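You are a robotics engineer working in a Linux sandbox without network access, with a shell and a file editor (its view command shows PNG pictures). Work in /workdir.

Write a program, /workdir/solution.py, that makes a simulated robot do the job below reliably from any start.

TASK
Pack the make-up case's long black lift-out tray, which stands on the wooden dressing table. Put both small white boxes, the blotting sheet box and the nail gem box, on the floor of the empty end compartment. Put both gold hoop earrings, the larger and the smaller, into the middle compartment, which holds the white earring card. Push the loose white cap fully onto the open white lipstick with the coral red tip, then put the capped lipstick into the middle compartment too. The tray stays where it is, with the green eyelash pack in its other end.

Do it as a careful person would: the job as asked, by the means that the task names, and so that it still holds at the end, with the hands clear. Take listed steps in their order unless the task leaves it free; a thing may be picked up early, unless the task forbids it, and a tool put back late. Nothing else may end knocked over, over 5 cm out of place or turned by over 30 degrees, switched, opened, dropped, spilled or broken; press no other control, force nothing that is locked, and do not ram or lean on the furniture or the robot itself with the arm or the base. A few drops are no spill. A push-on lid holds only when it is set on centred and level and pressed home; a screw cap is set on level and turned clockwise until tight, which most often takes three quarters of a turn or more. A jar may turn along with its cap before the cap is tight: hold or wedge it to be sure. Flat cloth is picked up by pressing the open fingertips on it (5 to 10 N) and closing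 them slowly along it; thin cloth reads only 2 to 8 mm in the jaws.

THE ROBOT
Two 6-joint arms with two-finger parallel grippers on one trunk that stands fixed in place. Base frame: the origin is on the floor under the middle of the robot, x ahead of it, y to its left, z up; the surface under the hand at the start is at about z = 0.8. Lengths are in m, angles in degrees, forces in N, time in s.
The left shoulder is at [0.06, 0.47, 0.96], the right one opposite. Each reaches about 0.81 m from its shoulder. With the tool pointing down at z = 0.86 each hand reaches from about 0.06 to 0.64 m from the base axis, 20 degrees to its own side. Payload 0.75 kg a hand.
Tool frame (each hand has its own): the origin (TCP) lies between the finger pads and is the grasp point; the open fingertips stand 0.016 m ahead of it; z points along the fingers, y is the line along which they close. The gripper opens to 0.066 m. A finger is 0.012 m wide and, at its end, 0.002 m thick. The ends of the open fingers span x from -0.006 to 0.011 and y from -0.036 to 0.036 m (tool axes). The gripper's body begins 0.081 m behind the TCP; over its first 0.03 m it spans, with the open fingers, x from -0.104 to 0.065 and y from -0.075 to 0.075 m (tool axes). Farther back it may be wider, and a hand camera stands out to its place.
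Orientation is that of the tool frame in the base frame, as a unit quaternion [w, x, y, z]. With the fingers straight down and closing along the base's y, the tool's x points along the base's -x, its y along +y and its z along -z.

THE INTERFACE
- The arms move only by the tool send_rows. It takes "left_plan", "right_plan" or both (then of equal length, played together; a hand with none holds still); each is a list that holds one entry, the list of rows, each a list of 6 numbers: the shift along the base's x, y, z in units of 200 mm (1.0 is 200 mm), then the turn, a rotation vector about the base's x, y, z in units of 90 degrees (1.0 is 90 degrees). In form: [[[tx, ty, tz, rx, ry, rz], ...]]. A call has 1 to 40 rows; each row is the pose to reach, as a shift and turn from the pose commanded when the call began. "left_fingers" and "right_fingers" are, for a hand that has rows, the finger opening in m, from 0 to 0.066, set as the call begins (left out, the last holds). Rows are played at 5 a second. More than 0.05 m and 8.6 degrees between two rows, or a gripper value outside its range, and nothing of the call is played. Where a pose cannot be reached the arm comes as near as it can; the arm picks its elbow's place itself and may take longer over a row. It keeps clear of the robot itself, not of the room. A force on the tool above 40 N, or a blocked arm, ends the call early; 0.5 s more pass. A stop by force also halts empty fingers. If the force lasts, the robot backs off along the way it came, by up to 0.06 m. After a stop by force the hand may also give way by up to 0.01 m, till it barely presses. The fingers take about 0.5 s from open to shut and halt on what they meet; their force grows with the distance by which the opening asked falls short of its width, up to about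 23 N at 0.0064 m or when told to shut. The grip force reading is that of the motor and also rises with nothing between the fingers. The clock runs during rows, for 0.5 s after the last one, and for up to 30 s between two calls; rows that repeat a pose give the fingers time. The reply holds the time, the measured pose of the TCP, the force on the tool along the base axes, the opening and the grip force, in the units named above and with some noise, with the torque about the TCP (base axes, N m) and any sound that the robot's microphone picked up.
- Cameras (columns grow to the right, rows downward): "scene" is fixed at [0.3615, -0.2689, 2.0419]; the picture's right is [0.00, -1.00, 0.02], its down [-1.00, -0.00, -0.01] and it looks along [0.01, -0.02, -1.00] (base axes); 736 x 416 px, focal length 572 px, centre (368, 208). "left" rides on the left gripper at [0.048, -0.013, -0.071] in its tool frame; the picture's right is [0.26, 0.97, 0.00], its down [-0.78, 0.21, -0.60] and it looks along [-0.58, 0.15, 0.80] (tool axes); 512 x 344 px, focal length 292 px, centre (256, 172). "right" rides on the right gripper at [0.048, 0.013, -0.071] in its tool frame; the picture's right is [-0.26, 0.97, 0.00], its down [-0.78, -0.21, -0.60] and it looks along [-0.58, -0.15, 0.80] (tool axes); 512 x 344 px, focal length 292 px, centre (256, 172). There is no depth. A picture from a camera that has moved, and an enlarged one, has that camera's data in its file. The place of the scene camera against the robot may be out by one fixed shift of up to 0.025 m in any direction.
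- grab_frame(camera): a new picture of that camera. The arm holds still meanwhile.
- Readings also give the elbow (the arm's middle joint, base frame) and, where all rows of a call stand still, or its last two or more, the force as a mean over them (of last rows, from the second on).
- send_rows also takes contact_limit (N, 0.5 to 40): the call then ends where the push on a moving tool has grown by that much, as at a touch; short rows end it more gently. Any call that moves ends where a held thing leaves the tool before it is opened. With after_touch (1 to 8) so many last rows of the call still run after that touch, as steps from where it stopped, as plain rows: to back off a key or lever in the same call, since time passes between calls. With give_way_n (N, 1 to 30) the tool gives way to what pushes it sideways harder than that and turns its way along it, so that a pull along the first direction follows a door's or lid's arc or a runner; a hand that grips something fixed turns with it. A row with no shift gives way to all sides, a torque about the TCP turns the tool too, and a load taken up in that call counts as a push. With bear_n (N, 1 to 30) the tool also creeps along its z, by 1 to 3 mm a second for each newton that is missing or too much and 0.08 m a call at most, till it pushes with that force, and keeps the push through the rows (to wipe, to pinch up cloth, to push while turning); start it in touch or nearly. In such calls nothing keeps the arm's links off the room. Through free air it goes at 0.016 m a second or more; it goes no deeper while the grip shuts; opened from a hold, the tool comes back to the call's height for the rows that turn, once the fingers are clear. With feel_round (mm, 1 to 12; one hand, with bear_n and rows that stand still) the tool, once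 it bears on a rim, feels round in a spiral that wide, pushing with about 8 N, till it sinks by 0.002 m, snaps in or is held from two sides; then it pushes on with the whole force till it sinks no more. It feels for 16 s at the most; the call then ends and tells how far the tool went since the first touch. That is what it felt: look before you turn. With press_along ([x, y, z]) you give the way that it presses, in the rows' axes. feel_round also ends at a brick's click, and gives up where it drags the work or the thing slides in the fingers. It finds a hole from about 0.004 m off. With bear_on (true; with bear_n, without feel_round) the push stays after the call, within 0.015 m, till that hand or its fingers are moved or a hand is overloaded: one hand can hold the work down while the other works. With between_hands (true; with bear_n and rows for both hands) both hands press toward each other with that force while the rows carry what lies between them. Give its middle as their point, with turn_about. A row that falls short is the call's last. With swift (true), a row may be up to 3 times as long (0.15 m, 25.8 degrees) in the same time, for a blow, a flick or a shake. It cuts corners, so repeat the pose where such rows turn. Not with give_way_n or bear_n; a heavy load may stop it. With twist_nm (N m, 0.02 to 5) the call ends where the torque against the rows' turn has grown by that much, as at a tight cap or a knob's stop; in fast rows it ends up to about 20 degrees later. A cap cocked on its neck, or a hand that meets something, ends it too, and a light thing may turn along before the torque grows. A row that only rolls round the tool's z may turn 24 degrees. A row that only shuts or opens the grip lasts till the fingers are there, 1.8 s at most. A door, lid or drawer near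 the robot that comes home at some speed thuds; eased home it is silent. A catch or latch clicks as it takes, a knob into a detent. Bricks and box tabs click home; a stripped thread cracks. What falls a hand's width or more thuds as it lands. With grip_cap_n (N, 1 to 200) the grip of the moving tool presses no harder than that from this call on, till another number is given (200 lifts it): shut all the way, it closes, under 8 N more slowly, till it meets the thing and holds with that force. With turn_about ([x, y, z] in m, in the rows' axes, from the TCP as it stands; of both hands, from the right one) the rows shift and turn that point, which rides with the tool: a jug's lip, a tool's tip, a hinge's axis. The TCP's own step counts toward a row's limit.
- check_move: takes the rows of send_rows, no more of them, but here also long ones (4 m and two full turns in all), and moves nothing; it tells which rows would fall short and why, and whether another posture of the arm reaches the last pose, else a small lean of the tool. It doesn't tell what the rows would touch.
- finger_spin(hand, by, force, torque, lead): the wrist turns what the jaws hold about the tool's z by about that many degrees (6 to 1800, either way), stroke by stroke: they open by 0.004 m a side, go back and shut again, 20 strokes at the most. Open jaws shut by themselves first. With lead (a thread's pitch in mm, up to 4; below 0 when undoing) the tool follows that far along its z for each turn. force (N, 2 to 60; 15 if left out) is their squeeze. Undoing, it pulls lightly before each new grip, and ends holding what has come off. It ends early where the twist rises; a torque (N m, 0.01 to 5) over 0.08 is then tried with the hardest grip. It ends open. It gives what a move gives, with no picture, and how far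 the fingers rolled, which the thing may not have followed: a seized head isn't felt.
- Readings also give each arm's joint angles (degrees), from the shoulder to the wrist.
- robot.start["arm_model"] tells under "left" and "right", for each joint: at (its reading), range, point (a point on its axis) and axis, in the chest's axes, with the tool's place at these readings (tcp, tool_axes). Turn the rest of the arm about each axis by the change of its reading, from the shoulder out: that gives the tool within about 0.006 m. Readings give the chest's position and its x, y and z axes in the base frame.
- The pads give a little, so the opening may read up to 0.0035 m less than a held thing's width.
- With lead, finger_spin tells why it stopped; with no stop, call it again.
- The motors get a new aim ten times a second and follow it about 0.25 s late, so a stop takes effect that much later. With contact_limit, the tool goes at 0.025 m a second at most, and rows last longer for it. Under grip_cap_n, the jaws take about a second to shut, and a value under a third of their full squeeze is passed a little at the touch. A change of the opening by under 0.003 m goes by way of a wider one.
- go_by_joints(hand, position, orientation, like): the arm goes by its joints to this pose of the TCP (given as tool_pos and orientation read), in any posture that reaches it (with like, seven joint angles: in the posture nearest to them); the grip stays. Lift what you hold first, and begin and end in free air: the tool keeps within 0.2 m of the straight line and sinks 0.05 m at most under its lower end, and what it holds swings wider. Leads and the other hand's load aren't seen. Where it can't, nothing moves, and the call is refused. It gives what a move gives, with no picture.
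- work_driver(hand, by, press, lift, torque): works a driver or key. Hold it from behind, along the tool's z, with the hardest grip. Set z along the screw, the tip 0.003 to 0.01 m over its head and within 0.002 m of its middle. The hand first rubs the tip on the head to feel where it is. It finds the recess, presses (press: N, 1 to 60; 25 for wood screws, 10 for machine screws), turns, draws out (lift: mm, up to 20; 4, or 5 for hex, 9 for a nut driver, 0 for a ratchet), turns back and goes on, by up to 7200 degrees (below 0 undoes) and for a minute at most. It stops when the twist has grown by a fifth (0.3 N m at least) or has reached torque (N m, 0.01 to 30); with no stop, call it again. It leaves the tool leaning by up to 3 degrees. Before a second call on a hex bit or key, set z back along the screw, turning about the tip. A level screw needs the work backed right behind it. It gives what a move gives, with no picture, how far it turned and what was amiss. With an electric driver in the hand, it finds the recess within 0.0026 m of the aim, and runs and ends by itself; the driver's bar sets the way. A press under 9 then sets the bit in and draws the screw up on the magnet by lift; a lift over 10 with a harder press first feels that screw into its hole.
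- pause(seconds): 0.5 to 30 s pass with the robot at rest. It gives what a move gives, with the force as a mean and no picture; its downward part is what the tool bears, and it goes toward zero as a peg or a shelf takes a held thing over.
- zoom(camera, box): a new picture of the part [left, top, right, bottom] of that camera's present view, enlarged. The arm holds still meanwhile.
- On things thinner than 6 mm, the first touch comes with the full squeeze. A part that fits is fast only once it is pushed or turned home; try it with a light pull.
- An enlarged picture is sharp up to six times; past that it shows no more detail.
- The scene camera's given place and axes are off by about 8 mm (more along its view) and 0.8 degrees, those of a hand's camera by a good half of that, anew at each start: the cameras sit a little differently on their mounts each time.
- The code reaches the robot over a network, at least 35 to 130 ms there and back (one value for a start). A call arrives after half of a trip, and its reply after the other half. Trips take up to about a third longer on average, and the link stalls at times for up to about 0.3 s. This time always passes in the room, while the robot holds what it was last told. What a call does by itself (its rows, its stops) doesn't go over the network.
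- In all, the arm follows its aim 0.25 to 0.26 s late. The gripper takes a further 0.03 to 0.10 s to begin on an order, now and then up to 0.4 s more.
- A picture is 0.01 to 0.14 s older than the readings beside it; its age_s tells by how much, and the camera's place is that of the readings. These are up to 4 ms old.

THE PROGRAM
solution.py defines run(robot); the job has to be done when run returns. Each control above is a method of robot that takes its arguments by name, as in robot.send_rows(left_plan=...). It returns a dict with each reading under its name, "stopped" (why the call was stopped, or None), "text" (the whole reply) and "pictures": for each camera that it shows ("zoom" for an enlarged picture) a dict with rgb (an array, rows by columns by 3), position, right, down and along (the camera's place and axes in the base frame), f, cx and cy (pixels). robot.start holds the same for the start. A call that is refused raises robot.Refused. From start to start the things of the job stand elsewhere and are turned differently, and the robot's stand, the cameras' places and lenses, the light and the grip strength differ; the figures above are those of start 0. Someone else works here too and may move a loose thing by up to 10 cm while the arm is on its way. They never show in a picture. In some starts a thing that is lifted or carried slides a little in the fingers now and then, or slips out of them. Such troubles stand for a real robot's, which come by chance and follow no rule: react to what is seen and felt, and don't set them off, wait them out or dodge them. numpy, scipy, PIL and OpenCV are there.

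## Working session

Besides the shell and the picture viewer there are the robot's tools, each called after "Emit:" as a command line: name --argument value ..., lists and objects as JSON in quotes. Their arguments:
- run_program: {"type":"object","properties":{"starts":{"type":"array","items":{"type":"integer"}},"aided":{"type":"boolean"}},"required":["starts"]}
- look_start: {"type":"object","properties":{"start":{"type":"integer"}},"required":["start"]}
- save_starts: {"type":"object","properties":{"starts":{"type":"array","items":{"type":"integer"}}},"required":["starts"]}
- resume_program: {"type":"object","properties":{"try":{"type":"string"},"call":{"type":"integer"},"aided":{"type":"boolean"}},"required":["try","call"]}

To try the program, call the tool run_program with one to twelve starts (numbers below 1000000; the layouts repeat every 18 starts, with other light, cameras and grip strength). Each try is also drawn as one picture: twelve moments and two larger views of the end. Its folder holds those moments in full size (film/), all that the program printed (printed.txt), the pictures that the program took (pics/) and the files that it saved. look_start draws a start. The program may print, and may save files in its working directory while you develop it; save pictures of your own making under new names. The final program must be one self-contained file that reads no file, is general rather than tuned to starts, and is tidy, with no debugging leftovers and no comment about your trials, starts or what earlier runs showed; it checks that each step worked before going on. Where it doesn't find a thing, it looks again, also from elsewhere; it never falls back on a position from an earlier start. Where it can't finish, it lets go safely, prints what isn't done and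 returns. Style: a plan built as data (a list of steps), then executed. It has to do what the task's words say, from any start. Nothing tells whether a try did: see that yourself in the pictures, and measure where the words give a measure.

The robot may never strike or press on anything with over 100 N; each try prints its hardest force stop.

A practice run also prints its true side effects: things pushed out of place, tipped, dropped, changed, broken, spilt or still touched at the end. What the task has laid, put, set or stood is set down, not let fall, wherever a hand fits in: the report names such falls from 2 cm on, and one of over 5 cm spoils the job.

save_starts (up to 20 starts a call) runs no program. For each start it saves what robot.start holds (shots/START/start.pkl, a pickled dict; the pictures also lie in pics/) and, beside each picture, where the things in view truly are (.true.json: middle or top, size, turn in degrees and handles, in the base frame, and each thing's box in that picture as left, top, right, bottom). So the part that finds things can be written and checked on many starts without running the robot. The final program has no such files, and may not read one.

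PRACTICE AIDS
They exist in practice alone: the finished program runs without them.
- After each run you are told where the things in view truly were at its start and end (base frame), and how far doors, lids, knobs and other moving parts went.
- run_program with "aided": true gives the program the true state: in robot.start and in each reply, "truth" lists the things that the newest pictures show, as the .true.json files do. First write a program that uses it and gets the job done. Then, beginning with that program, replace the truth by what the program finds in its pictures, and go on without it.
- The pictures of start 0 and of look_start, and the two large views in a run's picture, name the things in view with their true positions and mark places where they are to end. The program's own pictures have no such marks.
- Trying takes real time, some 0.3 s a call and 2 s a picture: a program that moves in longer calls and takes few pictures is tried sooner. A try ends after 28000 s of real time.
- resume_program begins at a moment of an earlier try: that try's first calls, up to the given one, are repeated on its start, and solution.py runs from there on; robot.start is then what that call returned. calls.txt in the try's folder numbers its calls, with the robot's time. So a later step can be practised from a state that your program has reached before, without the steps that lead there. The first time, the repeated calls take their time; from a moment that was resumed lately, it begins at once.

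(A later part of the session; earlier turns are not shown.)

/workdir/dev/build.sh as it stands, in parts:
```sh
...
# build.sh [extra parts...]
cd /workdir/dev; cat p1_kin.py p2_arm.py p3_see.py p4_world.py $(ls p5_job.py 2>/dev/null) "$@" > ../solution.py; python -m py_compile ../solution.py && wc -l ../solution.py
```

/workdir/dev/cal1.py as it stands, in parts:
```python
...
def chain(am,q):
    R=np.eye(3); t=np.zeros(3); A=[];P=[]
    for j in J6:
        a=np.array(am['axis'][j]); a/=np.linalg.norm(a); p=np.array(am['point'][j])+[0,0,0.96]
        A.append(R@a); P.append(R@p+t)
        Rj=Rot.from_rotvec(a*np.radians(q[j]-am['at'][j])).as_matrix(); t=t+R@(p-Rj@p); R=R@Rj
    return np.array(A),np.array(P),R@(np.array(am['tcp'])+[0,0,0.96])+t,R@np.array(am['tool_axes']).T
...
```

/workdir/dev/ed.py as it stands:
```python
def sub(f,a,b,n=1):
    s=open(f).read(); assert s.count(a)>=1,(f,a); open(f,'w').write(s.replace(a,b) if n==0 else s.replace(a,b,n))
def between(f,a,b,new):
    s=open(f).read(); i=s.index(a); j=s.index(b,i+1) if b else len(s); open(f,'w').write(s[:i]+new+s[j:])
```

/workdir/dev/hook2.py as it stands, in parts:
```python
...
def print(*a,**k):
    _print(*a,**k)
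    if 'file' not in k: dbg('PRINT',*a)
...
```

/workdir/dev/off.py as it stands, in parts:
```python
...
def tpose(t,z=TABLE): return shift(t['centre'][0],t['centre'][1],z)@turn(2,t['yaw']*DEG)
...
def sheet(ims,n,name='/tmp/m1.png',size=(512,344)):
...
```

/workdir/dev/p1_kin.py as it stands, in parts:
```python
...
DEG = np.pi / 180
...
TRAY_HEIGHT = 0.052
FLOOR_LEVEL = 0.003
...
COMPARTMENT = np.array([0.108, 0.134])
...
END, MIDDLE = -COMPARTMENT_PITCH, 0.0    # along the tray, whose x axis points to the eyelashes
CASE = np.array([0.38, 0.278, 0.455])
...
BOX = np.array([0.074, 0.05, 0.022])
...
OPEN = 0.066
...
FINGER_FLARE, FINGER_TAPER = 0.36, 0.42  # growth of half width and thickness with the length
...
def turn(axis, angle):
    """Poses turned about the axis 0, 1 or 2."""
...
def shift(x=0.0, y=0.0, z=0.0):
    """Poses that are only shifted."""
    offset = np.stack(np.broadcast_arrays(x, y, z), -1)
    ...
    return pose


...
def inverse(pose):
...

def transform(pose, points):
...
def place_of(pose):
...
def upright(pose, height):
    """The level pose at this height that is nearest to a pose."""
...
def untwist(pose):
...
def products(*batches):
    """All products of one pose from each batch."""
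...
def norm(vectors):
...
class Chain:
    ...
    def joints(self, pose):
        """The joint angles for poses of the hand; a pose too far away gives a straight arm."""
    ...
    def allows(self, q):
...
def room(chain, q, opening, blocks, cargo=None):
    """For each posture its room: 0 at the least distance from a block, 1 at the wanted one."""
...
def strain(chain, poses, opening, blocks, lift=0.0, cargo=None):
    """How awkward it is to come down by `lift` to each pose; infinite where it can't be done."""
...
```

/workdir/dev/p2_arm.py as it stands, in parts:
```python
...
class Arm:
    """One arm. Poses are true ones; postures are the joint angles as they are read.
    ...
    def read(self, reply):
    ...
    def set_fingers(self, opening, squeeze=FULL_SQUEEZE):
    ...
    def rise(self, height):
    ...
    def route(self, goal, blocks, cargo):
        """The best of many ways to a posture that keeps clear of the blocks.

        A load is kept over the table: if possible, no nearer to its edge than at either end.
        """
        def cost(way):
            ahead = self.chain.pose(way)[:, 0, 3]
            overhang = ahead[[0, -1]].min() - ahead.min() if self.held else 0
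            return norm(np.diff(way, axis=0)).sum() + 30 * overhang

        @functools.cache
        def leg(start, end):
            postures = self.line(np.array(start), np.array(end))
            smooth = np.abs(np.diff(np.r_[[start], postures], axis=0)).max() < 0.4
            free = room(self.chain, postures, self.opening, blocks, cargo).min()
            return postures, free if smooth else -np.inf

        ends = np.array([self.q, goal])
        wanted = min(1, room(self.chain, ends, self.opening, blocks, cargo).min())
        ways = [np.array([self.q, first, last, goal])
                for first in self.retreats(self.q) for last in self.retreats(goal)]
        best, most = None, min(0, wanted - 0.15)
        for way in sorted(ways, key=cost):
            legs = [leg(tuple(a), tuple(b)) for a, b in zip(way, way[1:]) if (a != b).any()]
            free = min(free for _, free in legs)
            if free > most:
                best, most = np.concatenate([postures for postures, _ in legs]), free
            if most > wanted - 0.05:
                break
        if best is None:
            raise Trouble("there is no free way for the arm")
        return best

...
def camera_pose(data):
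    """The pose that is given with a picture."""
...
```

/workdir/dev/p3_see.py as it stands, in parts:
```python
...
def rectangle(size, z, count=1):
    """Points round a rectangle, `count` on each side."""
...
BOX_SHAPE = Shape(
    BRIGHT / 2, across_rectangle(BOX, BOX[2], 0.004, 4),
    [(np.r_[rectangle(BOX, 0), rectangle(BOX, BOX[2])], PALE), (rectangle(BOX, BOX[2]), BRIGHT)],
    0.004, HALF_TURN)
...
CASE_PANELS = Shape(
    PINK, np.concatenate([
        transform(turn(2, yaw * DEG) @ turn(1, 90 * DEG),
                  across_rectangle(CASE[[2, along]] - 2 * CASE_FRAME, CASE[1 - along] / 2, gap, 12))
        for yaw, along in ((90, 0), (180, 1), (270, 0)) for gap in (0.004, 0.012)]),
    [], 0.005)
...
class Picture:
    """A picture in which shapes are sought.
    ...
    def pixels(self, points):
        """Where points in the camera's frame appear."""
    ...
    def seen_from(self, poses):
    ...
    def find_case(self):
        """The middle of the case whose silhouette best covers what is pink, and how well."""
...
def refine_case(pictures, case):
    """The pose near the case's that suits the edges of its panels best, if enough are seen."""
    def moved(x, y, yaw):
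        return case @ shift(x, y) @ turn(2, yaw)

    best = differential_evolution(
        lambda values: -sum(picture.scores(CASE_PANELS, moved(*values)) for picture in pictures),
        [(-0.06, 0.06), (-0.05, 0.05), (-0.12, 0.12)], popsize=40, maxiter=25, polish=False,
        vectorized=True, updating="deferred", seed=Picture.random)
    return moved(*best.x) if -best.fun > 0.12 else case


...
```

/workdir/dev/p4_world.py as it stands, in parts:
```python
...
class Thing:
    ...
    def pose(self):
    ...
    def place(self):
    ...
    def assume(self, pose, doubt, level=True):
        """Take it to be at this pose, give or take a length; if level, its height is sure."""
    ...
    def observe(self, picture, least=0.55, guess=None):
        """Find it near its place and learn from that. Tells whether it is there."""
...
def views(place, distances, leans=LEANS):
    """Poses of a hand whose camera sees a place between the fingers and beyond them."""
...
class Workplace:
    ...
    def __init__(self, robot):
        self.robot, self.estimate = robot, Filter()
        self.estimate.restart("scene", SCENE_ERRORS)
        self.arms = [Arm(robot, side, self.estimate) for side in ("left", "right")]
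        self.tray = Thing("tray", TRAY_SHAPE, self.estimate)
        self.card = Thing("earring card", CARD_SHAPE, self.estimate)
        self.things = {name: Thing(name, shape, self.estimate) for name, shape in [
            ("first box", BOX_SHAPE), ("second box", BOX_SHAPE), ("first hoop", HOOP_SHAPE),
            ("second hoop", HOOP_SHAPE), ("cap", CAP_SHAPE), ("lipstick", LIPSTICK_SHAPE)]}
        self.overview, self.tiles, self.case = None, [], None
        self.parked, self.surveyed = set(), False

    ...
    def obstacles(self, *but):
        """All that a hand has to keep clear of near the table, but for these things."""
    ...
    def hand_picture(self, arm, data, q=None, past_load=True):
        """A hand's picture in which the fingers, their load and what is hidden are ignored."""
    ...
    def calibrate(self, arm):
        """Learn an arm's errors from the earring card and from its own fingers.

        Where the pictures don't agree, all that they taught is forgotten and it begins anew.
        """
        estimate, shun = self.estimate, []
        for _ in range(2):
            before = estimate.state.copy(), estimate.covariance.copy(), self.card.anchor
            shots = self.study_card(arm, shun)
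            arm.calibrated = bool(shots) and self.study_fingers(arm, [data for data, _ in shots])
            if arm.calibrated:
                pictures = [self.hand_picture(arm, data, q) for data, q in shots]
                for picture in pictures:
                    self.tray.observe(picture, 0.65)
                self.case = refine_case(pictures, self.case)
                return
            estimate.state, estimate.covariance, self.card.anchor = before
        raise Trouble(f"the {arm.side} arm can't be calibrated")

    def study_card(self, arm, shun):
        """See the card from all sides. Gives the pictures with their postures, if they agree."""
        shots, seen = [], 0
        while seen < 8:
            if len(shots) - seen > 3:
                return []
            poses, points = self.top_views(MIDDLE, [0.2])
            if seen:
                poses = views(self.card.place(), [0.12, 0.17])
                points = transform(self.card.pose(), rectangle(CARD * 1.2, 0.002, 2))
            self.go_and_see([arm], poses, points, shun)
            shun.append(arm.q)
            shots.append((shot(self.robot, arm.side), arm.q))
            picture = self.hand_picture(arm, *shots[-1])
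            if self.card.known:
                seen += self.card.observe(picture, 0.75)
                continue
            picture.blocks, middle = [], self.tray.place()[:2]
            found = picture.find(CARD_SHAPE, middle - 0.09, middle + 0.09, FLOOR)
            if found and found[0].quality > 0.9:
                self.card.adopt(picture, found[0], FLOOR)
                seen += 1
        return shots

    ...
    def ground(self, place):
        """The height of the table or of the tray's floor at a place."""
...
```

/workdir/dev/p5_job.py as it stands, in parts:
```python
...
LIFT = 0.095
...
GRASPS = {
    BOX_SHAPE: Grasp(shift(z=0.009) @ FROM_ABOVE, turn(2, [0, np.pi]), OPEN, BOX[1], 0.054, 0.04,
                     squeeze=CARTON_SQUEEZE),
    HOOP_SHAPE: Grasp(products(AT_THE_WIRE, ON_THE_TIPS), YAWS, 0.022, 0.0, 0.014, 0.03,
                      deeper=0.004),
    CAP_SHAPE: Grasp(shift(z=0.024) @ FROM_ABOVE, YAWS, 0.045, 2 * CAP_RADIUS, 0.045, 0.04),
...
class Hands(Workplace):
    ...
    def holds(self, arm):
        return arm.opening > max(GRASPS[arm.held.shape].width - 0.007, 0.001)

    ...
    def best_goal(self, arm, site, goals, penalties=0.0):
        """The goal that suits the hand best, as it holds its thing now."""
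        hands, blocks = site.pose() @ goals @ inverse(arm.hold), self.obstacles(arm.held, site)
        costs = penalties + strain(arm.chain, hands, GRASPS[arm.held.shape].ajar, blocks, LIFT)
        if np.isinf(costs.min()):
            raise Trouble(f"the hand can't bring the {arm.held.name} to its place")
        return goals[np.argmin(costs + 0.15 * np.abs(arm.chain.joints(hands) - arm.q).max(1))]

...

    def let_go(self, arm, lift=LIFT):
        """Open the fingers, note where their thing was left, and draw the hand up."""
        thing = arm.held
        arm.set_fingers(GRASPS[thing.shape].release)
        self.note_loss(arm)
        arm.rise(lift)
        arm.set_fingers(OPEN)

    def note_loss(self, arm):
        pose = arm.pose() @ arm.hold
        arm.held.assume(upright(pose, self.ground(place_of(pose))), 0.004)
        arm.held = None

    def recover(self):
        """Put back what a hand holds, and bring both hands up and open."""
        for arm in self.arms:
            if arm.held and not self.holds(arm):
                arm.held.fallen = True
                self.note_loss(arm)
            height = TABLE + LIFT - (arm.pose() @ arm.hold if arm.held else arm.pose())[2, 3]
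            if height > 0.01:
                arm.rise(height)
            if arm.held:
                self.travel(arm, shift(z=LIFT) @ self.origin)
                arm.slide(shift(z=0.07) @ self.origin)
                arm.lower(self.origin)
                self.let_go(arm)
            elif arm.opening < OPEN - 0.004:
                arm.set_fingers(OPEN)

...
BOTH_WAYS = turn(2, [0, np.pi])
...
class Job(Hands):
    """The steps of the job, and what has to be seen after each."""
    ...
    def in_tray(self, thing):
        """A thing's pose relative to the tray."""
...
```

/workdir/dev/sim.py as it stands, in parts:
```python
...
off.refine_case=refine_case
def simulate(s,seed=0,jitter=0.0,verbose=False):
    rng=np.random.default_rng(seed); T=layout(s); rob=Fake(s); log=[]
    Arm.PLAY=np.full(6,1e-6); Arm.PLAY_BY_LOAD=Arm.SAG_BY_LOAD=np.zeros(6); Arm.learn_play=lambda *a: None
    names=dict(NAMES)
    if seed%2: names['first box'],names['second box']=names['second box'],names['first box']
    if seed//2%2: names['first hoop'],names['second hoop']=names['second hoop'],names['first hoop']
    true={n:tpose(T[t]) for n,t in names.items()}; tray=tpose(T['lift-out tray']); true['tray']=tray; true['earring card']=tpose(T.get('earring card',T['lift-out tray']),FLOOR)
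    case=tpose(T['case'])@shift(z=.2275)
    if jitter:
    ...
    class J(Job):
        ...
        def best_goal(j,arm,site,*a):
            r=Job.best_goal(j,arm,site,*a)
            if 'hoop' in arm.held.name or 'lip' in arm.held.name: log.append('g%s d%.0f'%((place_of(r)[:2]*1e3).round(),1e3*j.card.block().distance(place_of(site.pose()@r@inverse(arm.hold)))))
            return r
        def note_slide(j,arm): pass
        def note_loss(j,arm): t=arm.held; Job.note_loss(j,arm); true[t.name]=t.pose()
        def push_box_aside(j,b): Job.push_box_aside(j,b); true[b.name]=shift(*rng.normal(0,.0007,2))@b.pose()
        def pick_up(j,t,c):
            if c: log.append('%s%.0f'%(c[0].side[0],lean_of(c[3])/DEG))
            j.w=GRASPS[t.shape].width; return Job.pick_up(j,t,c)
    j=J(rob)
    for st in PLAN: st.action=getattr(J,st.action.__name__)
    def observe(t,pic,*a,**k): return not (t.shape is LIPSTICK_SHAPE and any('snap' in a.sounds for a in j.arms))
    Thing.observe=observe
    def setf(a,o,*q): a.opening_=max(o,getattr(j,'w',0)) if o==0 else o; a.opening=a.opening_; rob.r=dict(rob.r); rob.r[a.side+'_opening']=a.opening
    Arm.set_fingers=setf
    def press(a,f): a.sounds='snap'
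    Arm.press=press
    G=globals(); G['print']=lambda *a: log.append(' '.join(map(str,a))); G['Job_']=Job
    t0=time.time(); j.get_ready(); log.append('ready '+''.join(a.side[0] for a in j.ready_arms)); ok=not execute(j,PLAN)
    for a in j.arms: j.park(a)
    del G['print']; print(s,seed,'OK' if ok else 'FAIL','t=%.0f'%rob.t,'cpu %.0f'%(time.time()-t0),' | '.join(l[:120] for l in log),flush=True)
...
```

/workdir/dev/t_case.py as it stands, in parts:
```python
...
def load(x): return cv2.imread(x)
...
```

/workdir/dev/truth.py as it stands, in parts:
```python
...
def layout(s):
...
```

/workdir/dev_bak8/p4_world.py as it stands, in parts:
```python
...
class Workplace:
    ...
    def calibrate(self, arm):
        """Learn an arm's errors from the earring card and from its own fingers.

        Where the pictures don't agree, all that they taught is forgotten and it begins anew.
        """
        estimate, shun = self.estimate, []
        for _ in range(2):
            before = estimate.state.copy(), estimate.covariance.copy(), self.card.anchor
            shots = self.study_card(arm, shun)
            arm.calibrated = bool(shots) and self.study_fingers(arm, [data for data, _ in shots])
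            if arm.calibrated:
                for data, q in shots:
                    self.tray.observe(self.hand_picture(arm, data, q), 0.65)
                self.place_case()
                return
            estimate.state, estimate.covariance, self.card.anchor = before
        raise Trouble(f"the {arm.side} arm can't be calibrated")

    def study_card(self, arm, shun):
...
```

View /workdir/runs/040_start35/film.png

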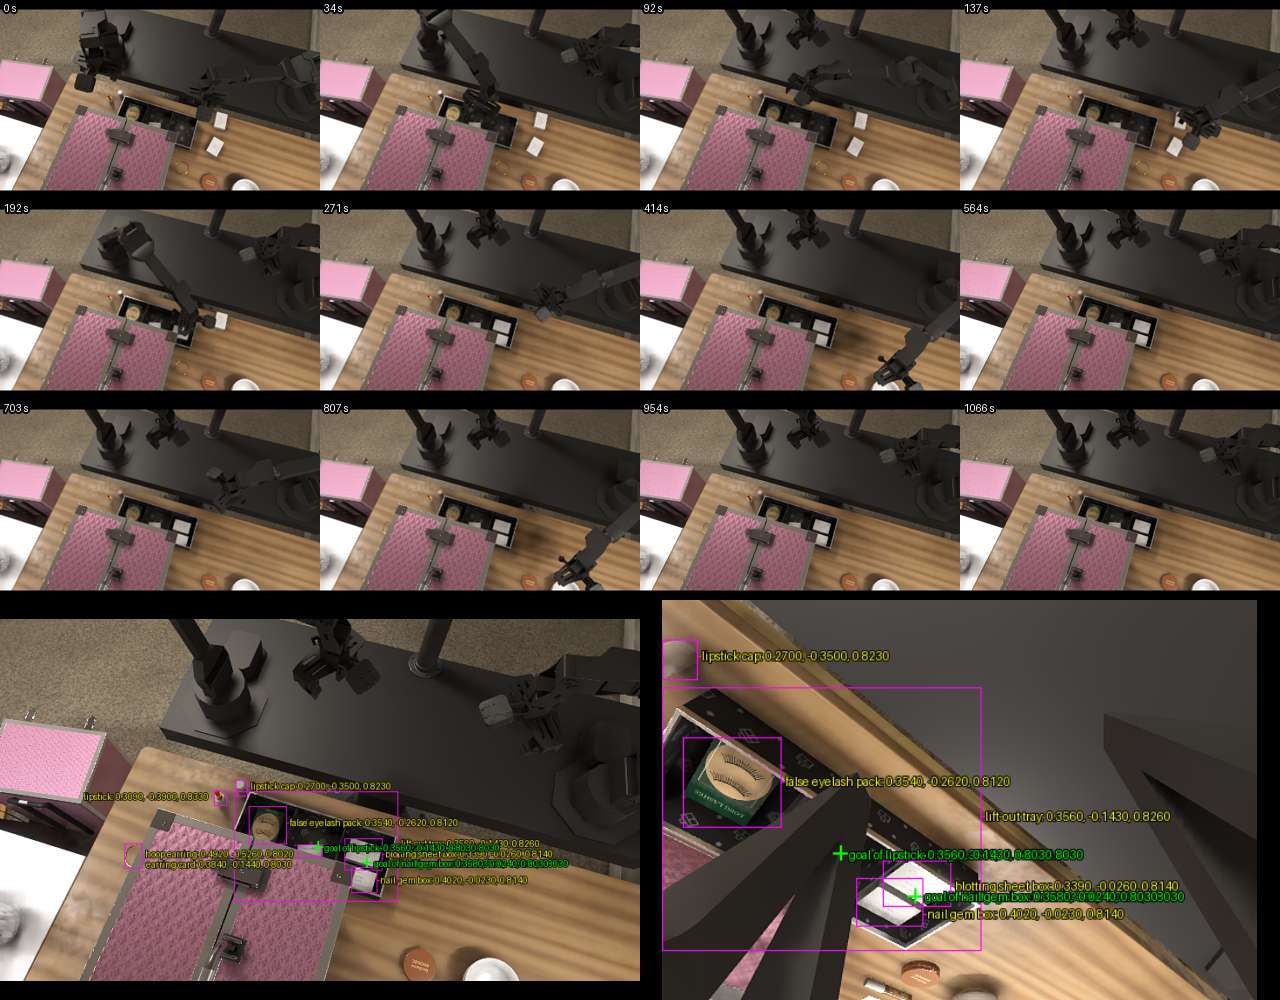

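```bash
cd /workdir/dev; python - <<'E'
from off import *
L=pickle.load(open('/workdir/runs/040_start35/log.pkl','rb'))
for i in (168,169):
    n,k,r=L[i]; p=L[i-1][2]
    print(i,n,p['left_tool_pos'],p['left_joint angles'],'->',r['left_tool_pos'],r['left_joint angles'])
    if i==169: print((np.array(k['left_plan'][0])*[200,200,200,90,90,90]).round()[::2])
E
cat fake.py
```

```text
168 send_rows [0.489, 0.0297, 0.8217] [37.5, 50.3, 0.0, 62.5, 34.0, 51.9, 109.5] -> [0.4855, 0.0285, 0.9138] [37.7, 43.7, 0.0, 56.7, 30.0, 63.0, 116.9]
169 send_rows [0.4855, 0.0285, 0.9138] [37.7, 43.7, 0.0, 56.7, 30.0, 63.0, 116.9] -> [0.2293, 0.0905, 0.9326] [58.4, 5.3, 0.0, 112.0, 21.8, 47.2, 21.0]
[[ -20.   11.   -5.   -0.    0.   -1.]
 [-102.   55.   -8.    0.    1.   -6.]
 [-183.   99.   -9.    1.    1.  -11.]
 [-243.  127.  -11.    2.   -1.  -18.]
 [-243.  115.  -13.    2.  -10.  -31.]
 [-246.  105.  -13.    3.  -19.  -45.]
 [-249.   94.  -13.    3.  -28.  -58.]
 [-252.   84.  -13.    4.  -36.  -72.]
 [-255.   73.  -12.    4.  -44.  -86.]
 [-259.   63.  -12.    4.  -52. -100.]
 [-263.   52.  -12.    4.  -60. -114.]
 [-266.   45.  -12.    4.  -66. -125.]]
"""crude kinematic stand-in robot for smoke tests (no pictures of its own)"""
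import pickle,json,numpy as np
from scipy.spatial.transform import Rotation as R
class Fake:
    class Refused(Exception): pass
    def __init__(s,n):
        s.start=pickle.load(open(f'/workdir/shots/{n}/start.pkl','rb')); s.start['truth']=sum([json.load(open(f'/workdir/shots/{n}/pics/000_{c}.true.json'))['things'] for c in('scene','left','right')],[]); s.r=dict(s.start); s.t=0
    def send_rows(s,**k):
        for h in('left','right'):
            if h+'_plan' in k:
                rows=np.array(k[h+'_plan'][0]); d=np.diff(np.r_[np.zeros((1,6)),rows],axis=0); assert len(rows)<=40 and np.linalg.norm(d[:,:3],axis=1).max()<.25 and np.linalg.norm(d[:,3:],axis=1).max()<8.6/90
                s.r=dict(s.r); s.r[h+'_tool_pos']=list(np.array(s.r[h+'_tool_pos'])+rows[-1,:3]*.2); s.t+=len(rows)*.2+.6; s.r['time']=s.t
                s.r[h+'_orientation']=list(np.roll((R.from_rotvec(rows[-1,3:]*np.pi/2)*R.from_quat(np.roll(s.r[h+'_orientation'],-1))).as_quat(),1))
        return s.r
    def grab_frame(s,camera): return dict(stopped=None,pictures=s.start['pictures'])
    def zoom(s,camera,box): return dict(stopped=None,pictures={'zoom':s.start['pictures'][camera]})
```

```bash
cd /workdir/dev; python - <<'E'
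from off import *
exec(open('p5_job.py').read())
L=pickle.load(open('/workdir/runs/040_start22/log.pkl','rb'))
class R: start=L[0][2]
for idx,side,lean in((121,'left',10),(176,'right',10),(206,'right',10)):
    m=[k['meta'] for n,k,r in L[:idx+1] if isinstance(k,dict) and 'meta' in k][-1]
    j=Job(R); j.case=m['case']
    for t in [j.tray,j.card,*j.things.values()]:
        if t.name in m['things']: t.assume(m['things'][t.name],.001)
    arm=[a for a in j.arms if a.side==side][0]
    across=j.in_tray(j.things['first box'])[1,3]
    inner = abs(across) - BOX[1] / 2 - FINGER_TAPER * BOX[2]; outer = -COMPARTMENT[1] / 2 + FINGER_TAPER * (TRAY_HEIGHT - FLOOR_LEVEL)
    goals=shift(END,np.sign(across)*(inner+outer)/2,FLOOR_LEVEL)@BOTH_WAYS; g=GRASPS[BOX_SHAPE]
    hands=products(j.tray.pose(),goals,g.grips); q=arm.chain.joints(hands); B=j.obstacles(j.things['second box'])
    print(side,'across',across,'gap',inner-outer-g.ajar); ok=arm.chain.allows(q); print(ok.astype(int)); print(strain(arm.chain,hands,g.ajar,B,LIFT))
    for i,b in enumerate(B):
        r=room(arm.chain,q,g.ajar,[b])
        if r.min()<.5: print(i,b.size,r)
E
ls ../runs/040_start23/pics | head -5; ls ../runs/*/pics | grep -c scene
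```

```text
left across 0.039226879769549194 gap -0.0005931202304508068
[1 1 1 1 1 1 1 1 1 1 1 1 1 1 0 0 1 1 1 1 1 1 1 1 1 1 1 1 1 1]
[ inf  inf  inf  inf  inf 3.73 2.7  2.27 2.7  3.72  inf  inf  inf  inf  inf  inf  inf  inf  inf  inf 4.05 3.02 2.59 3.01 4.02  inf  inf  inf  inf  inf]
5 [0.36 0.   0.05] [-0.28 -0.28 -0.28 -0.15 -0.01  0.06  0.25  0.25  0.25  0.06 -0.01 -0.15 -0.28 -0.28 -0.28 -0.28 -0.28 -0.28 -0.15 -0.01  0.06  0.25  0.25  0.25  0.06 -0.01 -0.15 -0.28 -0.28 -0.28]
7 [0.   0.14 0.05] [-0.25  0.07  0.62  1.33  2.05  2.73  3.39  4.01  4.61  5.16  5.6   4.78  3.92  3.01  2.06  3.09  3.69  4.25  4.78  5.26  5.16  4.61  4.01  3.39  2.73  2.05  1.33  0.62  0.07 -0.25]
9 [0.   0.14 0.05] [ 3.09  3.69  4.25  4.78  5.26  5.5   4.94  4.34  3.69  3.04  2.32  1.6   0.9   0.2  -0.05 -0.05  0.2   0.9   1.6   2.32  3.04  3.69  4.34  4.94  5.5   5.6   4.78  3.92  3.01  2.06]
10 [0.07 0.05 0.02] [-0.14 -0.12 -0.06  0.14  0.14  0.14  0.19  0.29  0.19  0.14  0.14  0.14 -0.06 -0.12 -0.14 -0.14 -0.12 -0.06  0.14  0.14  0.14  0.19  0.29  0.19  0.14  0.14  0.14 -0.06 -0.12 -0.14]
right across 0.039062957347938354 gap -0.0007570426520616472
[0 0 0 0 0 0 0 1 1 1 1 1 1 1 1 1 1 1 1 1 1 1 1 0 0 0 0 0 0 0]
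[ inf  inf  inf  inf  inf  inf  inf  inf 4.79 4.25  inf  inf  inf  inf  inf  inf  inf  inf  inf  inf 4.23  inf  inf  inf  inf  inf  inf  inf  inf  inf]
5 [0.36 0.   0.05] [-0.72  0.16  0.62 -0.22 -0.15 -0.24  0.24  0.24  0.24  0.06 -0.02 -0.15 -0.28 -0.28 -0.28 -0.28 -0.28 -0.28 -0.15 -0.02  0.06  0.24  0.24 -0.02 -0.24 -0.19  0.01  0.83  0.26 -1.35]
7 [0.   0.14 0.05] [ 2.24  1.83  1.9   2.39  3.15  4.    3.39  4.01  4.61  5.16  5.6   4.78  3.92  3.01  2.06  3.09  3.69  4.25  4.78  5.26  5.16  4.61  4.01  3.72  4.35  4.87  3.59  1.93  0.26 -1.37]
9 [0.   0.14 0.05] [-0.15 -0.21  0.04  1.62  2.78  3.91  4.94  4.34  3.69  3.04  2.32  1.6   0.9   0.2  -0.05 -0.05  0.2   0.9   1.6   2.32  3.04  3.69  4.34  4.55  3.47  2.35  1.19 -0.26 -0.11 -0.01]
10 [0.07 0.05 0.02] [ 2.82  3.28  2.83  2.29  1.67  0.94  0.18  0.28  0.18  0.13  0.13  0.13 -0.06 -0.13 -0.14 -0.14 -0.13 -0.06  0.13  0.13  0.13  0.18  0.28  0.4   1.18  1.88  2.48  3.02  2.7   1.81]
right across 0.03924008660959405 gap -0.000579913390405952
[0 0 0 0 0 0 0 1 1 1 1 1 1 1 1 1 1 1 1 1 1 1 1 0 0 0 0 0 0 0]
[ inf  inf  inf  inf  inf  inf  inf  inf 4.78 4.26  inf  inf  inf  inf  inf  inf  inf  inf  inf  inf 4.25  inf  inf  inf  inf  inf  inf  inf  inf  inf]
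5 [0.36 0.   0.05] [-0.72  0.15  0.63 -0.21 -0.17 -0.25  0.25  0.25  0.25  0.06 -0.01 -0.15 -0.28 -0.28 -0.28 -0.28 -0.28 -0.28 -0.15 -0.01  0.06  0.25  0.25 -0.03 -0.25 -0.2   0.02  0.84  0.23 -1.37]
7 [0.   0.14 0.05] [ 2.27  1.86  1.91  2.4   3.15  4.02  3.39  4.01  4.61  5.16  5.6   4.78  3.92  3.01  2.06  3.09  3.69  4.25  4.78  5.26  5.16  4.61  4.01  3.75  4.37  4.86  3.56  1.91  0.23 -1.4 ]
9 [0.   0.14 0.05] [-0.18 -0.24  0.    1.59  2.75  3.87  4.94  4.34  3.69  3.04  2.32  1.6   0.9   0.2  -0.05 -0.05  0.2   0.9   1.6   2.32  3.04  3.69  4.34  4.51  3.44  2.32  1.16 -0.26 -0.15 -0.04]
10 [0.07 0.05 0.02] [ 2.82  3.31  2.86  2.32  1.7   0.97  0.19  0.29  0.19  0.15  0.15  0.15 -0.06 -0.12 -0.14 -0.14 -0.12 -0.06  0.15  0.15  0.15  0.19  0.29  0.43  1.21  1.91  2.51  3.05  2.7   1.81]
000_left.json
000_left.png
000_right.json
000_right.png
000_scene.json
686
```

```bash
cd /workdir/dev; ls ../runs/040_start23/pics | grep -E 'scene' | head; ls ../runs/039_start131/pics | grep -E 'scene' | head -6; cat ../runs/040_start23/pics/00*_scene.json | head -c 900; cat > t_case5.py <<'E'
from off import *
from truth import *
import json
def overviews():
    seen=set()
    for d in sorted(glob.glob('/workdir/runs/0[234]*_start*'))[::-1]:
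        s=int(d.split('start')[1]); F=sorted(glob.glob(d+'/pics/*_scene.png'))
        if len(F)<2 or s in seen: continue
        seen.add(s); j=json.load(open(F[1][:-3]+'json')); yield s,F[1],j
if __name__=='__main__':
    O=list(overviews()); print(len(O)); print(O[0])
E
python t_case5.py
```

```text
000_scene.json
000_scene.png
006_scene.json
006_scene.png
000_scene.json
000_scene.png
006_scene.json
006_scene.png
{"position": [0.4561, -0.1155, 2.2428], "right": [-0.184, 0.9829, 0.0], "down": [0.9712, 0.1819, -0.154], "along": [-0.1514, -0.0283, -0.9881], "f": 571.5, "cx": 368.0, "cy": 208.0, "age_s": 0.025}{"position": [0.4561, -0.1155, 2.2428], "right": [-0.184, 0.9829, 0.0], "down": [0.9712, 0.1819, -0.154], "along": [-0.1514, -0.0283, -0.9881], "f": 571.5, "cx": 368.0, "cy": 208.0, "age_s": 0.016}66
(46, '/workdir/runs/040_start46/pics/006_scene.png', {'position': [0.1941, 0.185, 2.2026], 'right': [-0.9728, -0.2318, 0.0], 'down': [-0.2282, 0.9578, -0.1747], 'along': [0.0405, -0.17, -0.9846], 'f': 571.5, 'cx': 368.0, 'cy': 208.0, 'age_s': 0.099})
```

```bash
cd /workdir/dev; cat >> t_case5.py <<'E'
    ims=[]; E=[]
    for s,f,j in O:
        d=dict(j,rgb=cv2.imread(f)[...,::-1]); p=Picture('scene',d,lambda d=d: camera_pose(d)); true=tpose(layout(s%18)['case'])@shift(z=.2275)
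        c,cov=p.find_case(); e=untwist(inverse(true)@c); E.append((s,s%18,*(e[:2]*1e3).round(),round(e[5]/DEG,1),round(cov,2)))
        im=d['rgb'][...,::-1].copy()
        for P,col in((true,(0,255,0)),(c,(0,255,255))):
            for z in(-1,1):
                u=p.pixels(transform(p.seen_from(P),rectangle(CASE,z*CASE[2]/2))); cv2.polylines(im,[u.round().astype('i4')],True,col,1)
        ims.append((abs(e[0]),cv2.putText(im,str(s),(5,25),0,.8,(0,255,255),2)))
    E=np.array(E); print(E[np.argsort(-abs(E[:,2]))][:14]); print(E[:,2:5].std(0))
    sheet([i for _,i in sorted(ims,key=lambda x:-x[0])[:6]],2,'/tmp/v.png',(660,373))
E
python t_case5.py
```

```text
66
(46, '/workdir/runs/040_start46/pics/006_scene.png', {'position': [0.1941, 0.185, 2.2026], 'right': [-0.9728, -0.2318, 0.0], 'down': [-0.2282, 0.9578, -0.1747], 'along': [0.0405, -0.17, -0.9846], 'f': 571.5, 'cx': 368.0, 'cy': 208.0, 'age_s': 0.099})
[[ 23.     5.    56.    -6.    -0.4    0.72]
 [110.     2.    43.    21.    -0.4    0.69]
 [ 29.    11.    33.   -17.    -0.7    0.68]
 [139.    13.    32.    16.     0.4    0.68]
 [ 39.     3.    32.     4.    -0.4    0.71]
 [ 49.    13.    31.     2.     0.8    0.73]
 [113.     5.    28.    24.    -0.2    0.73]
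 [ 41.     5.    26.    32.     5.2    0.65]
 [ 44.     8.   -24.    12.     0.6    0.65]
 [103.    13.    24.    -5.     1.3    0.72]
 [119.    11.    23.     3.     3.2    0.66]
 [104.    14.    23.    -5.     2.4    0.66]
 [112.     4.    23.   -18.     0.6    0.64]
 [ 48.    12.    22.    25.     0.6    0.71]]
[15.46 16.3   2.31]
```

View /tmp/v.png

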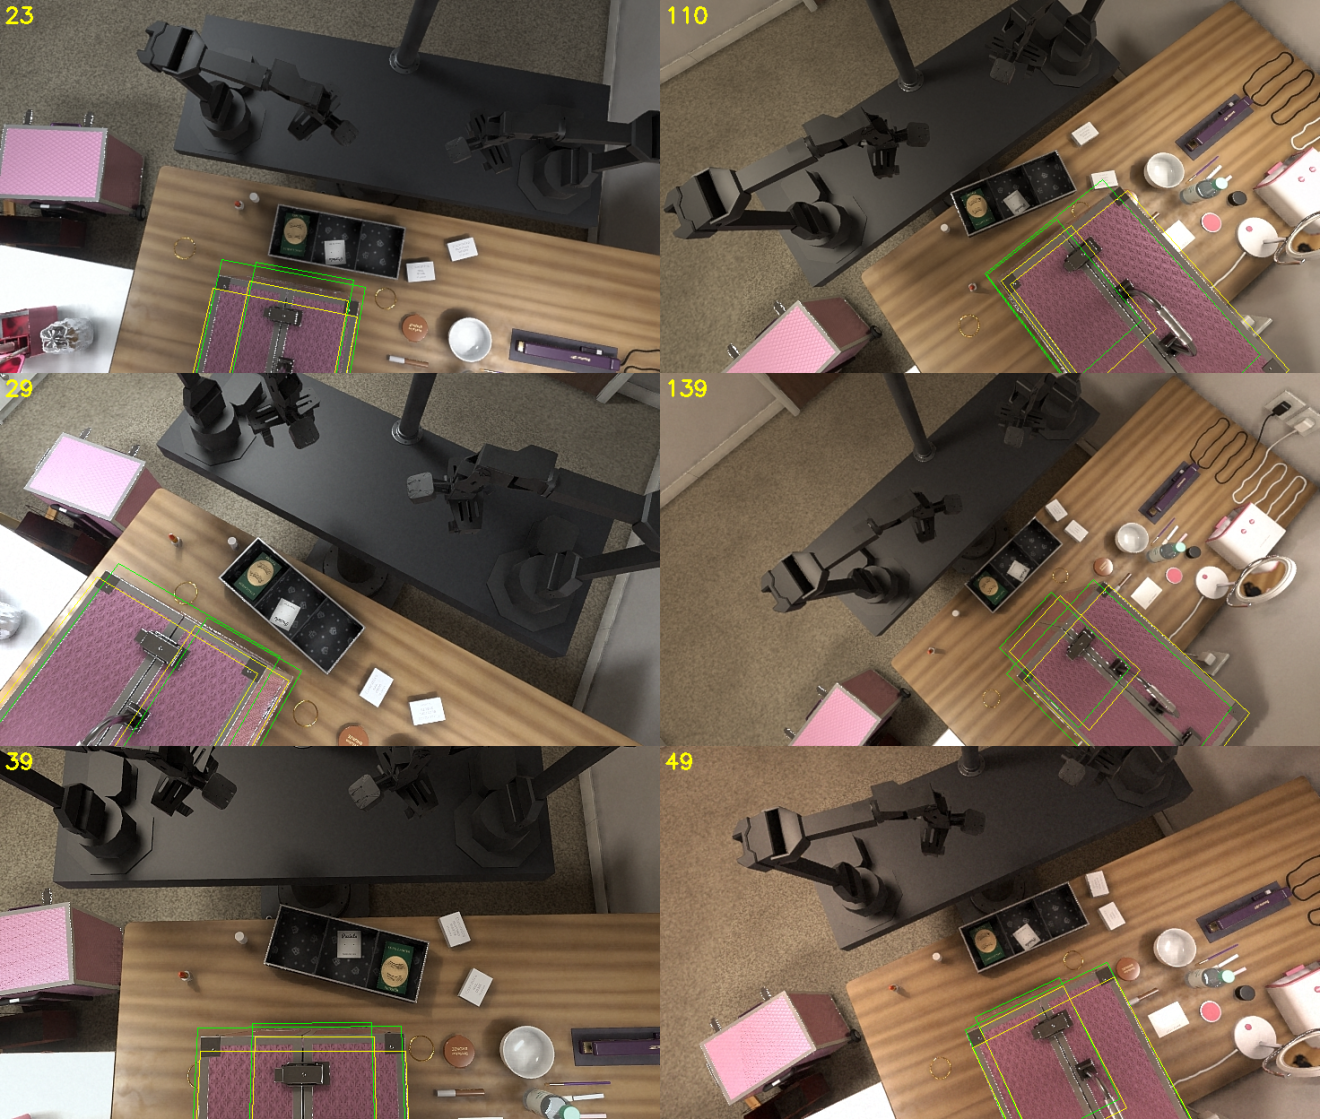

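```bash
cd /workdir/dev; cat > /tmp/e4.py <<'E'
from ed import sub
sub('p3_see.py','''    """The pose near the case's that suits the edges of its panels best, if enough are seen."""
    def moved(x, y, yaw):
        return case @ shift(x, y) @ turn(2, yaw)

    best = differential_evolution(
        lambda values: -sum(picture.scores(CASE_PANELS, moved(*values)) for picture in pictures),
        [(-0.06, 0.06), (-0.05, 0.05), (-0.12, 0.12)], popsize=40, maxiter=25, polish=False,
        vectorized=True, updating="deferred", seed=Picture.random)
    return moved(*best.x) if -best.fun > 0.12 else case
''','''    """The pose near the case's that suits the edges of its panels best."""
    def moved(values):
        return case @ shift(0.08 * values[0], 0.06 * values[1]) @ turn(2, 0.12 * values[2])

    def cost(values):
        scores = sum(picture.scores(CASE_PANELS, moved(values)) for picture in pictures)
        return 0.03 * norm(values.T) ** 2 - scores

    return moved(differential_evolution(cost, [(-1, 1)] * 3, popsize=40, maxiter=25, polish=False,
                                        vectorized=True, updating="deferred",
                                        seed=Picture.random).x)
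''')
sub('p4_world.py','''        self.overview, self.tiles, self.case = None, [], None
''','''        self.overview, self.tiles = None, []
        self.case, self.case_views = None, []
''')
sub('p4_world.py','''                pictures = [self.hand_picture(arm, data, q) for data, q in shots]
                for picture in pictures:
                    self.tray.observe(picture, 0.65)
                self.case = refine_case(pictures, self.case)
                return
            estimate.state, estimate.covariance, self.card.anchor = before
''','''                for data, q in shots:
                    self.case_views.append(self.hand_picture(arm, data, q))
                    self.tray.observe(self.case_views[-1], 0.65)
                self.case = refine_case(self.case_views, self.case)
                return
            estimate.state, estimate.covariance, self.card.anchor, self.case = before
''')
sub('p4_world.py','before = estimate.state.copy(), estimate.covariance.copy(), self.card.anchor\n','before = estimate.state.copy(), estimate.covariance.copy(), self.card.anchor, self.case\n')
sub('p4_world.py','''            if seen:
                poses = views(self.card.place(), [0.12, 0.17])
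''','''            if seen:
                if not self.ready_arms:
                    self.case = refine_case([self.hand_picture(arm, *s) for s in shots], self.case)
                poses = views(self.card.place(), [0.12, 0.17])
''')
sub('p5_job.py','GRASPS[arm.held.shape].width - 0.007, 0.001)','GRASPS[arm.held.shape].width - 0.007, 0.0003)')
sub('p5_job.py','''                arm.held.fallen = True
                self.note_loss(arm)
''','''                arm.held.fallen = True
                self.release(arm)
''')
sub('p5_job.py','''    def let_go(self, arm, lift=LIFT):
        """Open the fingers, note where their thing was left, and draw the hand up."""
        thing = arm.held
        arm.set_fingers(GRASPS[thing.shape].release)
        self.note_loss(arm)
        arm.rise(lift)
        arm.set_fingers(OPEN)

    def note_loss(self, arm):
        pose = arm.pose() @ arm.hold
        arm.held.assume(upright(pose, self.ground(place_of(pose))), 0.004)
        arm.held = None
''','''    def release(self, arm):
        """Open the fingers a little, and note where their thing was left."""
        arm.set_fingers(GRASPS[arm.held.shape].release)
        pose = arm.pose() @ arm.hold
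        arm.held.assume(upright(pose, self.ground(place_of(pose))), 0.004)
        arm.held = None

    def let_go(self, arm, lift=LIFT):
        self.release(arm)
        arm.rise(lift)
        arm.set_fingers(OPEN)
''')
sub('p5_job.py','''        """The goal that suits the hand best, as it holds its thing now."""
        hands, blocks = site.pose() @ goals @ inverse(arm.hold), self.obstacles(arm.held, site)
''','''        """The goal that suits the hand best, as it holds its thing now: a little off the plan."""
        hands = site.pose() @ goals @ inverse(arm.hold)
        blocks = [replace(block, size=block.size - 0.004)
                  for block in self.obstacles(arm.held, site)]
''')
sub('p2_arm.py','''        """The best of many ways to a posture that keeps clear of the blocks.

        A load is kept over the table: if possible, no nearer to its edge than at either end.
        """
        def cost(way):
            ahead = self.chain.pose(way)[:, 0, 3]
            overhang = ahead[[0, -1]].min() - ahead.min() if self.held else 0
            return norm(np.diff(way, axis=0)).sum() + 30 * overhang
''','''        """The best of many ways to a posture: short, and with room to the blocks.

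        A load is kept over the table: if possible, no nearer to its edge than at either end.
        """
        def cost(way):
            ahead = self.chain.pose(way)[:, 0, 3]
            overhang = ahead[[0, -1]].min() - ahead.min() if self.held else 0
            return norm(np.diff(way, axis=0)).sum() + 30 * overhang + 400 * overhang**2
''')
sub('p2_arm.py','''        best, most = None, min(0, wanted - 0.15)
        for way in sorted(ways, key=cost):
            legs = [leg(tuple(a), tuple(b)) for a, b in zip(way, way[1:]) if (a != b).any()]
            free = min(free for _, free in legs)
            if free > most:
                best, most = np.concatenate([postures for postures, _ in legs]), free
            if most > wanted - 0.05:
                break
''','''        best, least = None, np.inf
        for way in sorted(ways, key=cost):
            if cost(way) >= least:
                break
            legs = [leg(tuple(a), tuple(b)) for a, b in zip(way, way[1:]) if (a != b).any()]
            free = min(free for _, free in legs)
            total = cost(way) + 16 * max(0, wanted - free) ** 2
            if free > min(0, wanted - 0.15) and total < least:
                best, least = np.concatenate([postures for postures, _ in legs]), total
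''')
s=open('sim.py').read()
s=s.replace("def note_loss(j,arm): t=arm.held; Job.note_loss(j,arm); true[t.name]=t.pose()","def release(j,arm): t=arm.held; Job.release(j,arm); true[t.name]=t.pose()")
s=s.replace("            if 'hoop' in arm.held.name or 'lip' in arm.held.name: log.append(","            if 0: log.append(")
s=s.replace("    j=J(rob)\n","""    j=J(rob)
    def route(a,goal,blocks,cargo):
        P=ROUTE(a,goal,blocks,cargo); X=a.chain.pose(np.r_[[a.q],P])[:,0,3]; o=X[[0,-1]].min()-X.min(); f=room(a.chain,P,a.opening,blocks[1:2],cargo).min() if len(blocks)>2 else 1
        if a.held and o>.03: log.append('OVER %s %.0f/%.0f roll %.0f'%(a.held.name,o*1e3,X.min()*1e3,(goal-a.q)[5]/DEG))
        if f<.45: log.append('TIGHT %s %.2f'%(a.held and a.held.name,f))
        return P
    Arm.route=route
""").replace("def simulate(","ROUTE=Arm.route\ndef simulate(")
open('sim.py','w').write(s)
E
PYTHONPATH=. python /tmp/e4.py; grep -n note_loss *.py; cat > sim2.sh <<'E'
#!/bin/bash
(python sim.py 'range(0,9)' "$@" > /tmp/s1.txt 2>&1 &  python sim.py 'range(9,18)' "$@" > /tmp/s2.txt 2>&1; wait); cat /tmp/s1.txt /tmp/s2.txt | sed 's/While trying to//; s/ | /|/g' | cut -c1-260
E
chmod +x sim2.sh; ./sim2.sh '[0]'
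```

```text
x_drop.py:9:        ps=arm.line(arm.q,arm.posture(goal)); arm.follow(ps,1.0,right_fingers=.03); job.note_loss(arm); arm.set_fingers(OPEN); robot.pause(seconds=3); job.look(arm)
x_hoop.py:16:            if arm.held: job.note_loss(arm)
0 0 OK t=260 cpu 10 ready r|r0|r15|r15|r5|r0|OVER second hoop 42/385 roll -209|r5|r0|TIGHT lipstick -0.39
1 0 OK t=274 cpu 13 ready lr|l0|l0|l0|l0|r0|r5|r0
2 0 OK t=279 cpu 17 ready lr|l0|l0|l10|l5|r0|r5|r15|TIGHT lipstick 0.20
3 0 OK t=344 cpu 16 ready lr|l5|l0|l5|l5|r20|l5|r0| put the capped lipstick into the middle compartment: the hand can't bring the lipstick to its place.|r20
4 0 OK t=266 cpu 14 ready lr|l10|l0|l30|r10|r15|TIGHT second hoop 0.41|TIGHT second hoop 0.40|r15|r0
5 0 OK t=264 cpu 13 TIGHT None 0.32|ready lr|l0|l0|l25|r5|r5|r0|r0
6 0 OK t=346 cpu 17 ready lr|l10|r0|l10|r0|l15|r5|r0|r5|r10
7 0 OK t=269 cpu 11 ready l|l0|l0|l5|l5|l25|TIGHT None 0.43|l5|l0
8 0 OK t=264 cpu 12 ready lr|l10|l0|l30|r5|r10|TIGHT second hoop 0.44|r0|TIGHT None 0.44|r0
9 0 OK t=334 cpu 12 ready lr|l5|r0|l5|r0|l0|r5|r0|r5|r0|TIGHT lipstick 0.23
10 0 OK t=284 cpu 12 ready lr|l0|l0|l20|r5|r0|r5|r25|TIGHT lipstick -0.34
11 0 OK t=283 cpu 16 ready lr|l0|l0|l25|TIGHT first hoop 0.22|l20|r0|r5|r0
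12 0 OK t=302 cpu 15 ready lr|l5|l0|l25|r5|r15|r5|r0
13 0 OK t=269 cpu 16 ready lr|l0|l0|l25|r5|r0|r5|r0
14 0 OK t=272 cpu 12 ready lr|l0|l0|l15|l10|r5|r5|r10
15 0 OK t=272 cpu 13 TIGHT None 0.35|ready lr|l5|l0|l25|l5|r0|r10|r0
16 0 OK t=320 cpu 16 ready lr|l5|r0|l5|r0|l0|r5|r0|r5|r10
17 0 OK t=291 cpu 15 ready lr|l10|l5|l30|r5|r10|r5|r0
```

```bash
cd /workdir/dev; python - <<'E'
s=open('sim.py').read()
s=s.replace("if f<.45: log.append('TIGHT %s %.2f'%(a.held and a.held.name,f))","if f<.45: log.append('TIGHT %s %.2f ends %s'%(a.held and a.held.name,f,room(a.chain,np.array([a.q,goal]),a.opening,blocks[1:2],cargo)))\n        if f<.3 and verbose: print(a.opening,'q',np.array([a.q,goal])/DEG,place_of(a.chain.pose(np.array([a.q,goal]))),[room(a.chain,np.array([a.q,goal]),a.opening,[b],cargo) for b in blocks],[room(a.chain,P,a.opening,[b],cargo).min().round(2) for b in blocks])")
s=s.replace("else 0)\n","else 0,len(sys.argv)>4)\n")
open('sim.py','w').write(s)
E
python sim.py '[0,10,2,11]' '[0]' 0 v
```

```text
0 0 OK t=260 cpu 14 ready r | r0 | r15 | r15 | r5 | r0 | OVER second hoop 42/385 roll -209 | r5 | r0 | TIGHT lipstick -0.39 ends [2.07 1.02] | 0.0212 q [[-34.06  31.46  74.84  -0.    73.7    6.94]
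 [ 12.81   7.78 101.46  -0.    70.76  -8.19]] [[ 0.43 -0.72  0.92]
10 0 OK t=284 cpu 14 ready lr | l0 | l0 | l20 | r5 | r0 | r5 | r25 | TIGHT lipstick -0.34 ends [1.61 1.36] | 0.0212 q [[ 15.29  10.89 107.99  25.2   46.26 118.08]
 [ 54.71  46.71  48.4   12.24 106.76  29.98]] [[ 0.41 -0.3   0.92]
2 0 OK t=279 cpu 13 ready lr | l0 | l0 | l10 | l5 | r0 | r5 | r15 | TIGHT lipstick 0.20 ends [1.04 2.47] | 0.0212 q [[20.42 38.8  62.08 15.03 81.44 79.87]
 [60.69 47.68 44.18 15.   88.03 90.19]] [[ 0.49 -0.25  0.93]
 [ 0.27  0.
11 0 OK t=283 cpu 12 ready lr | l0 | l0 | l25 | TIGHT first hoop 0.22 ends [1.03 0.29] | 0 q [[-41.07  40.57  69.87   8.23  45.53 161.51]
 [-53.5   58.86  36.99  12.33  62.06 149.84]] [[ 0.51  0.11  0.89]
 [ 0 | l20 | r0 | r5 | r0
```

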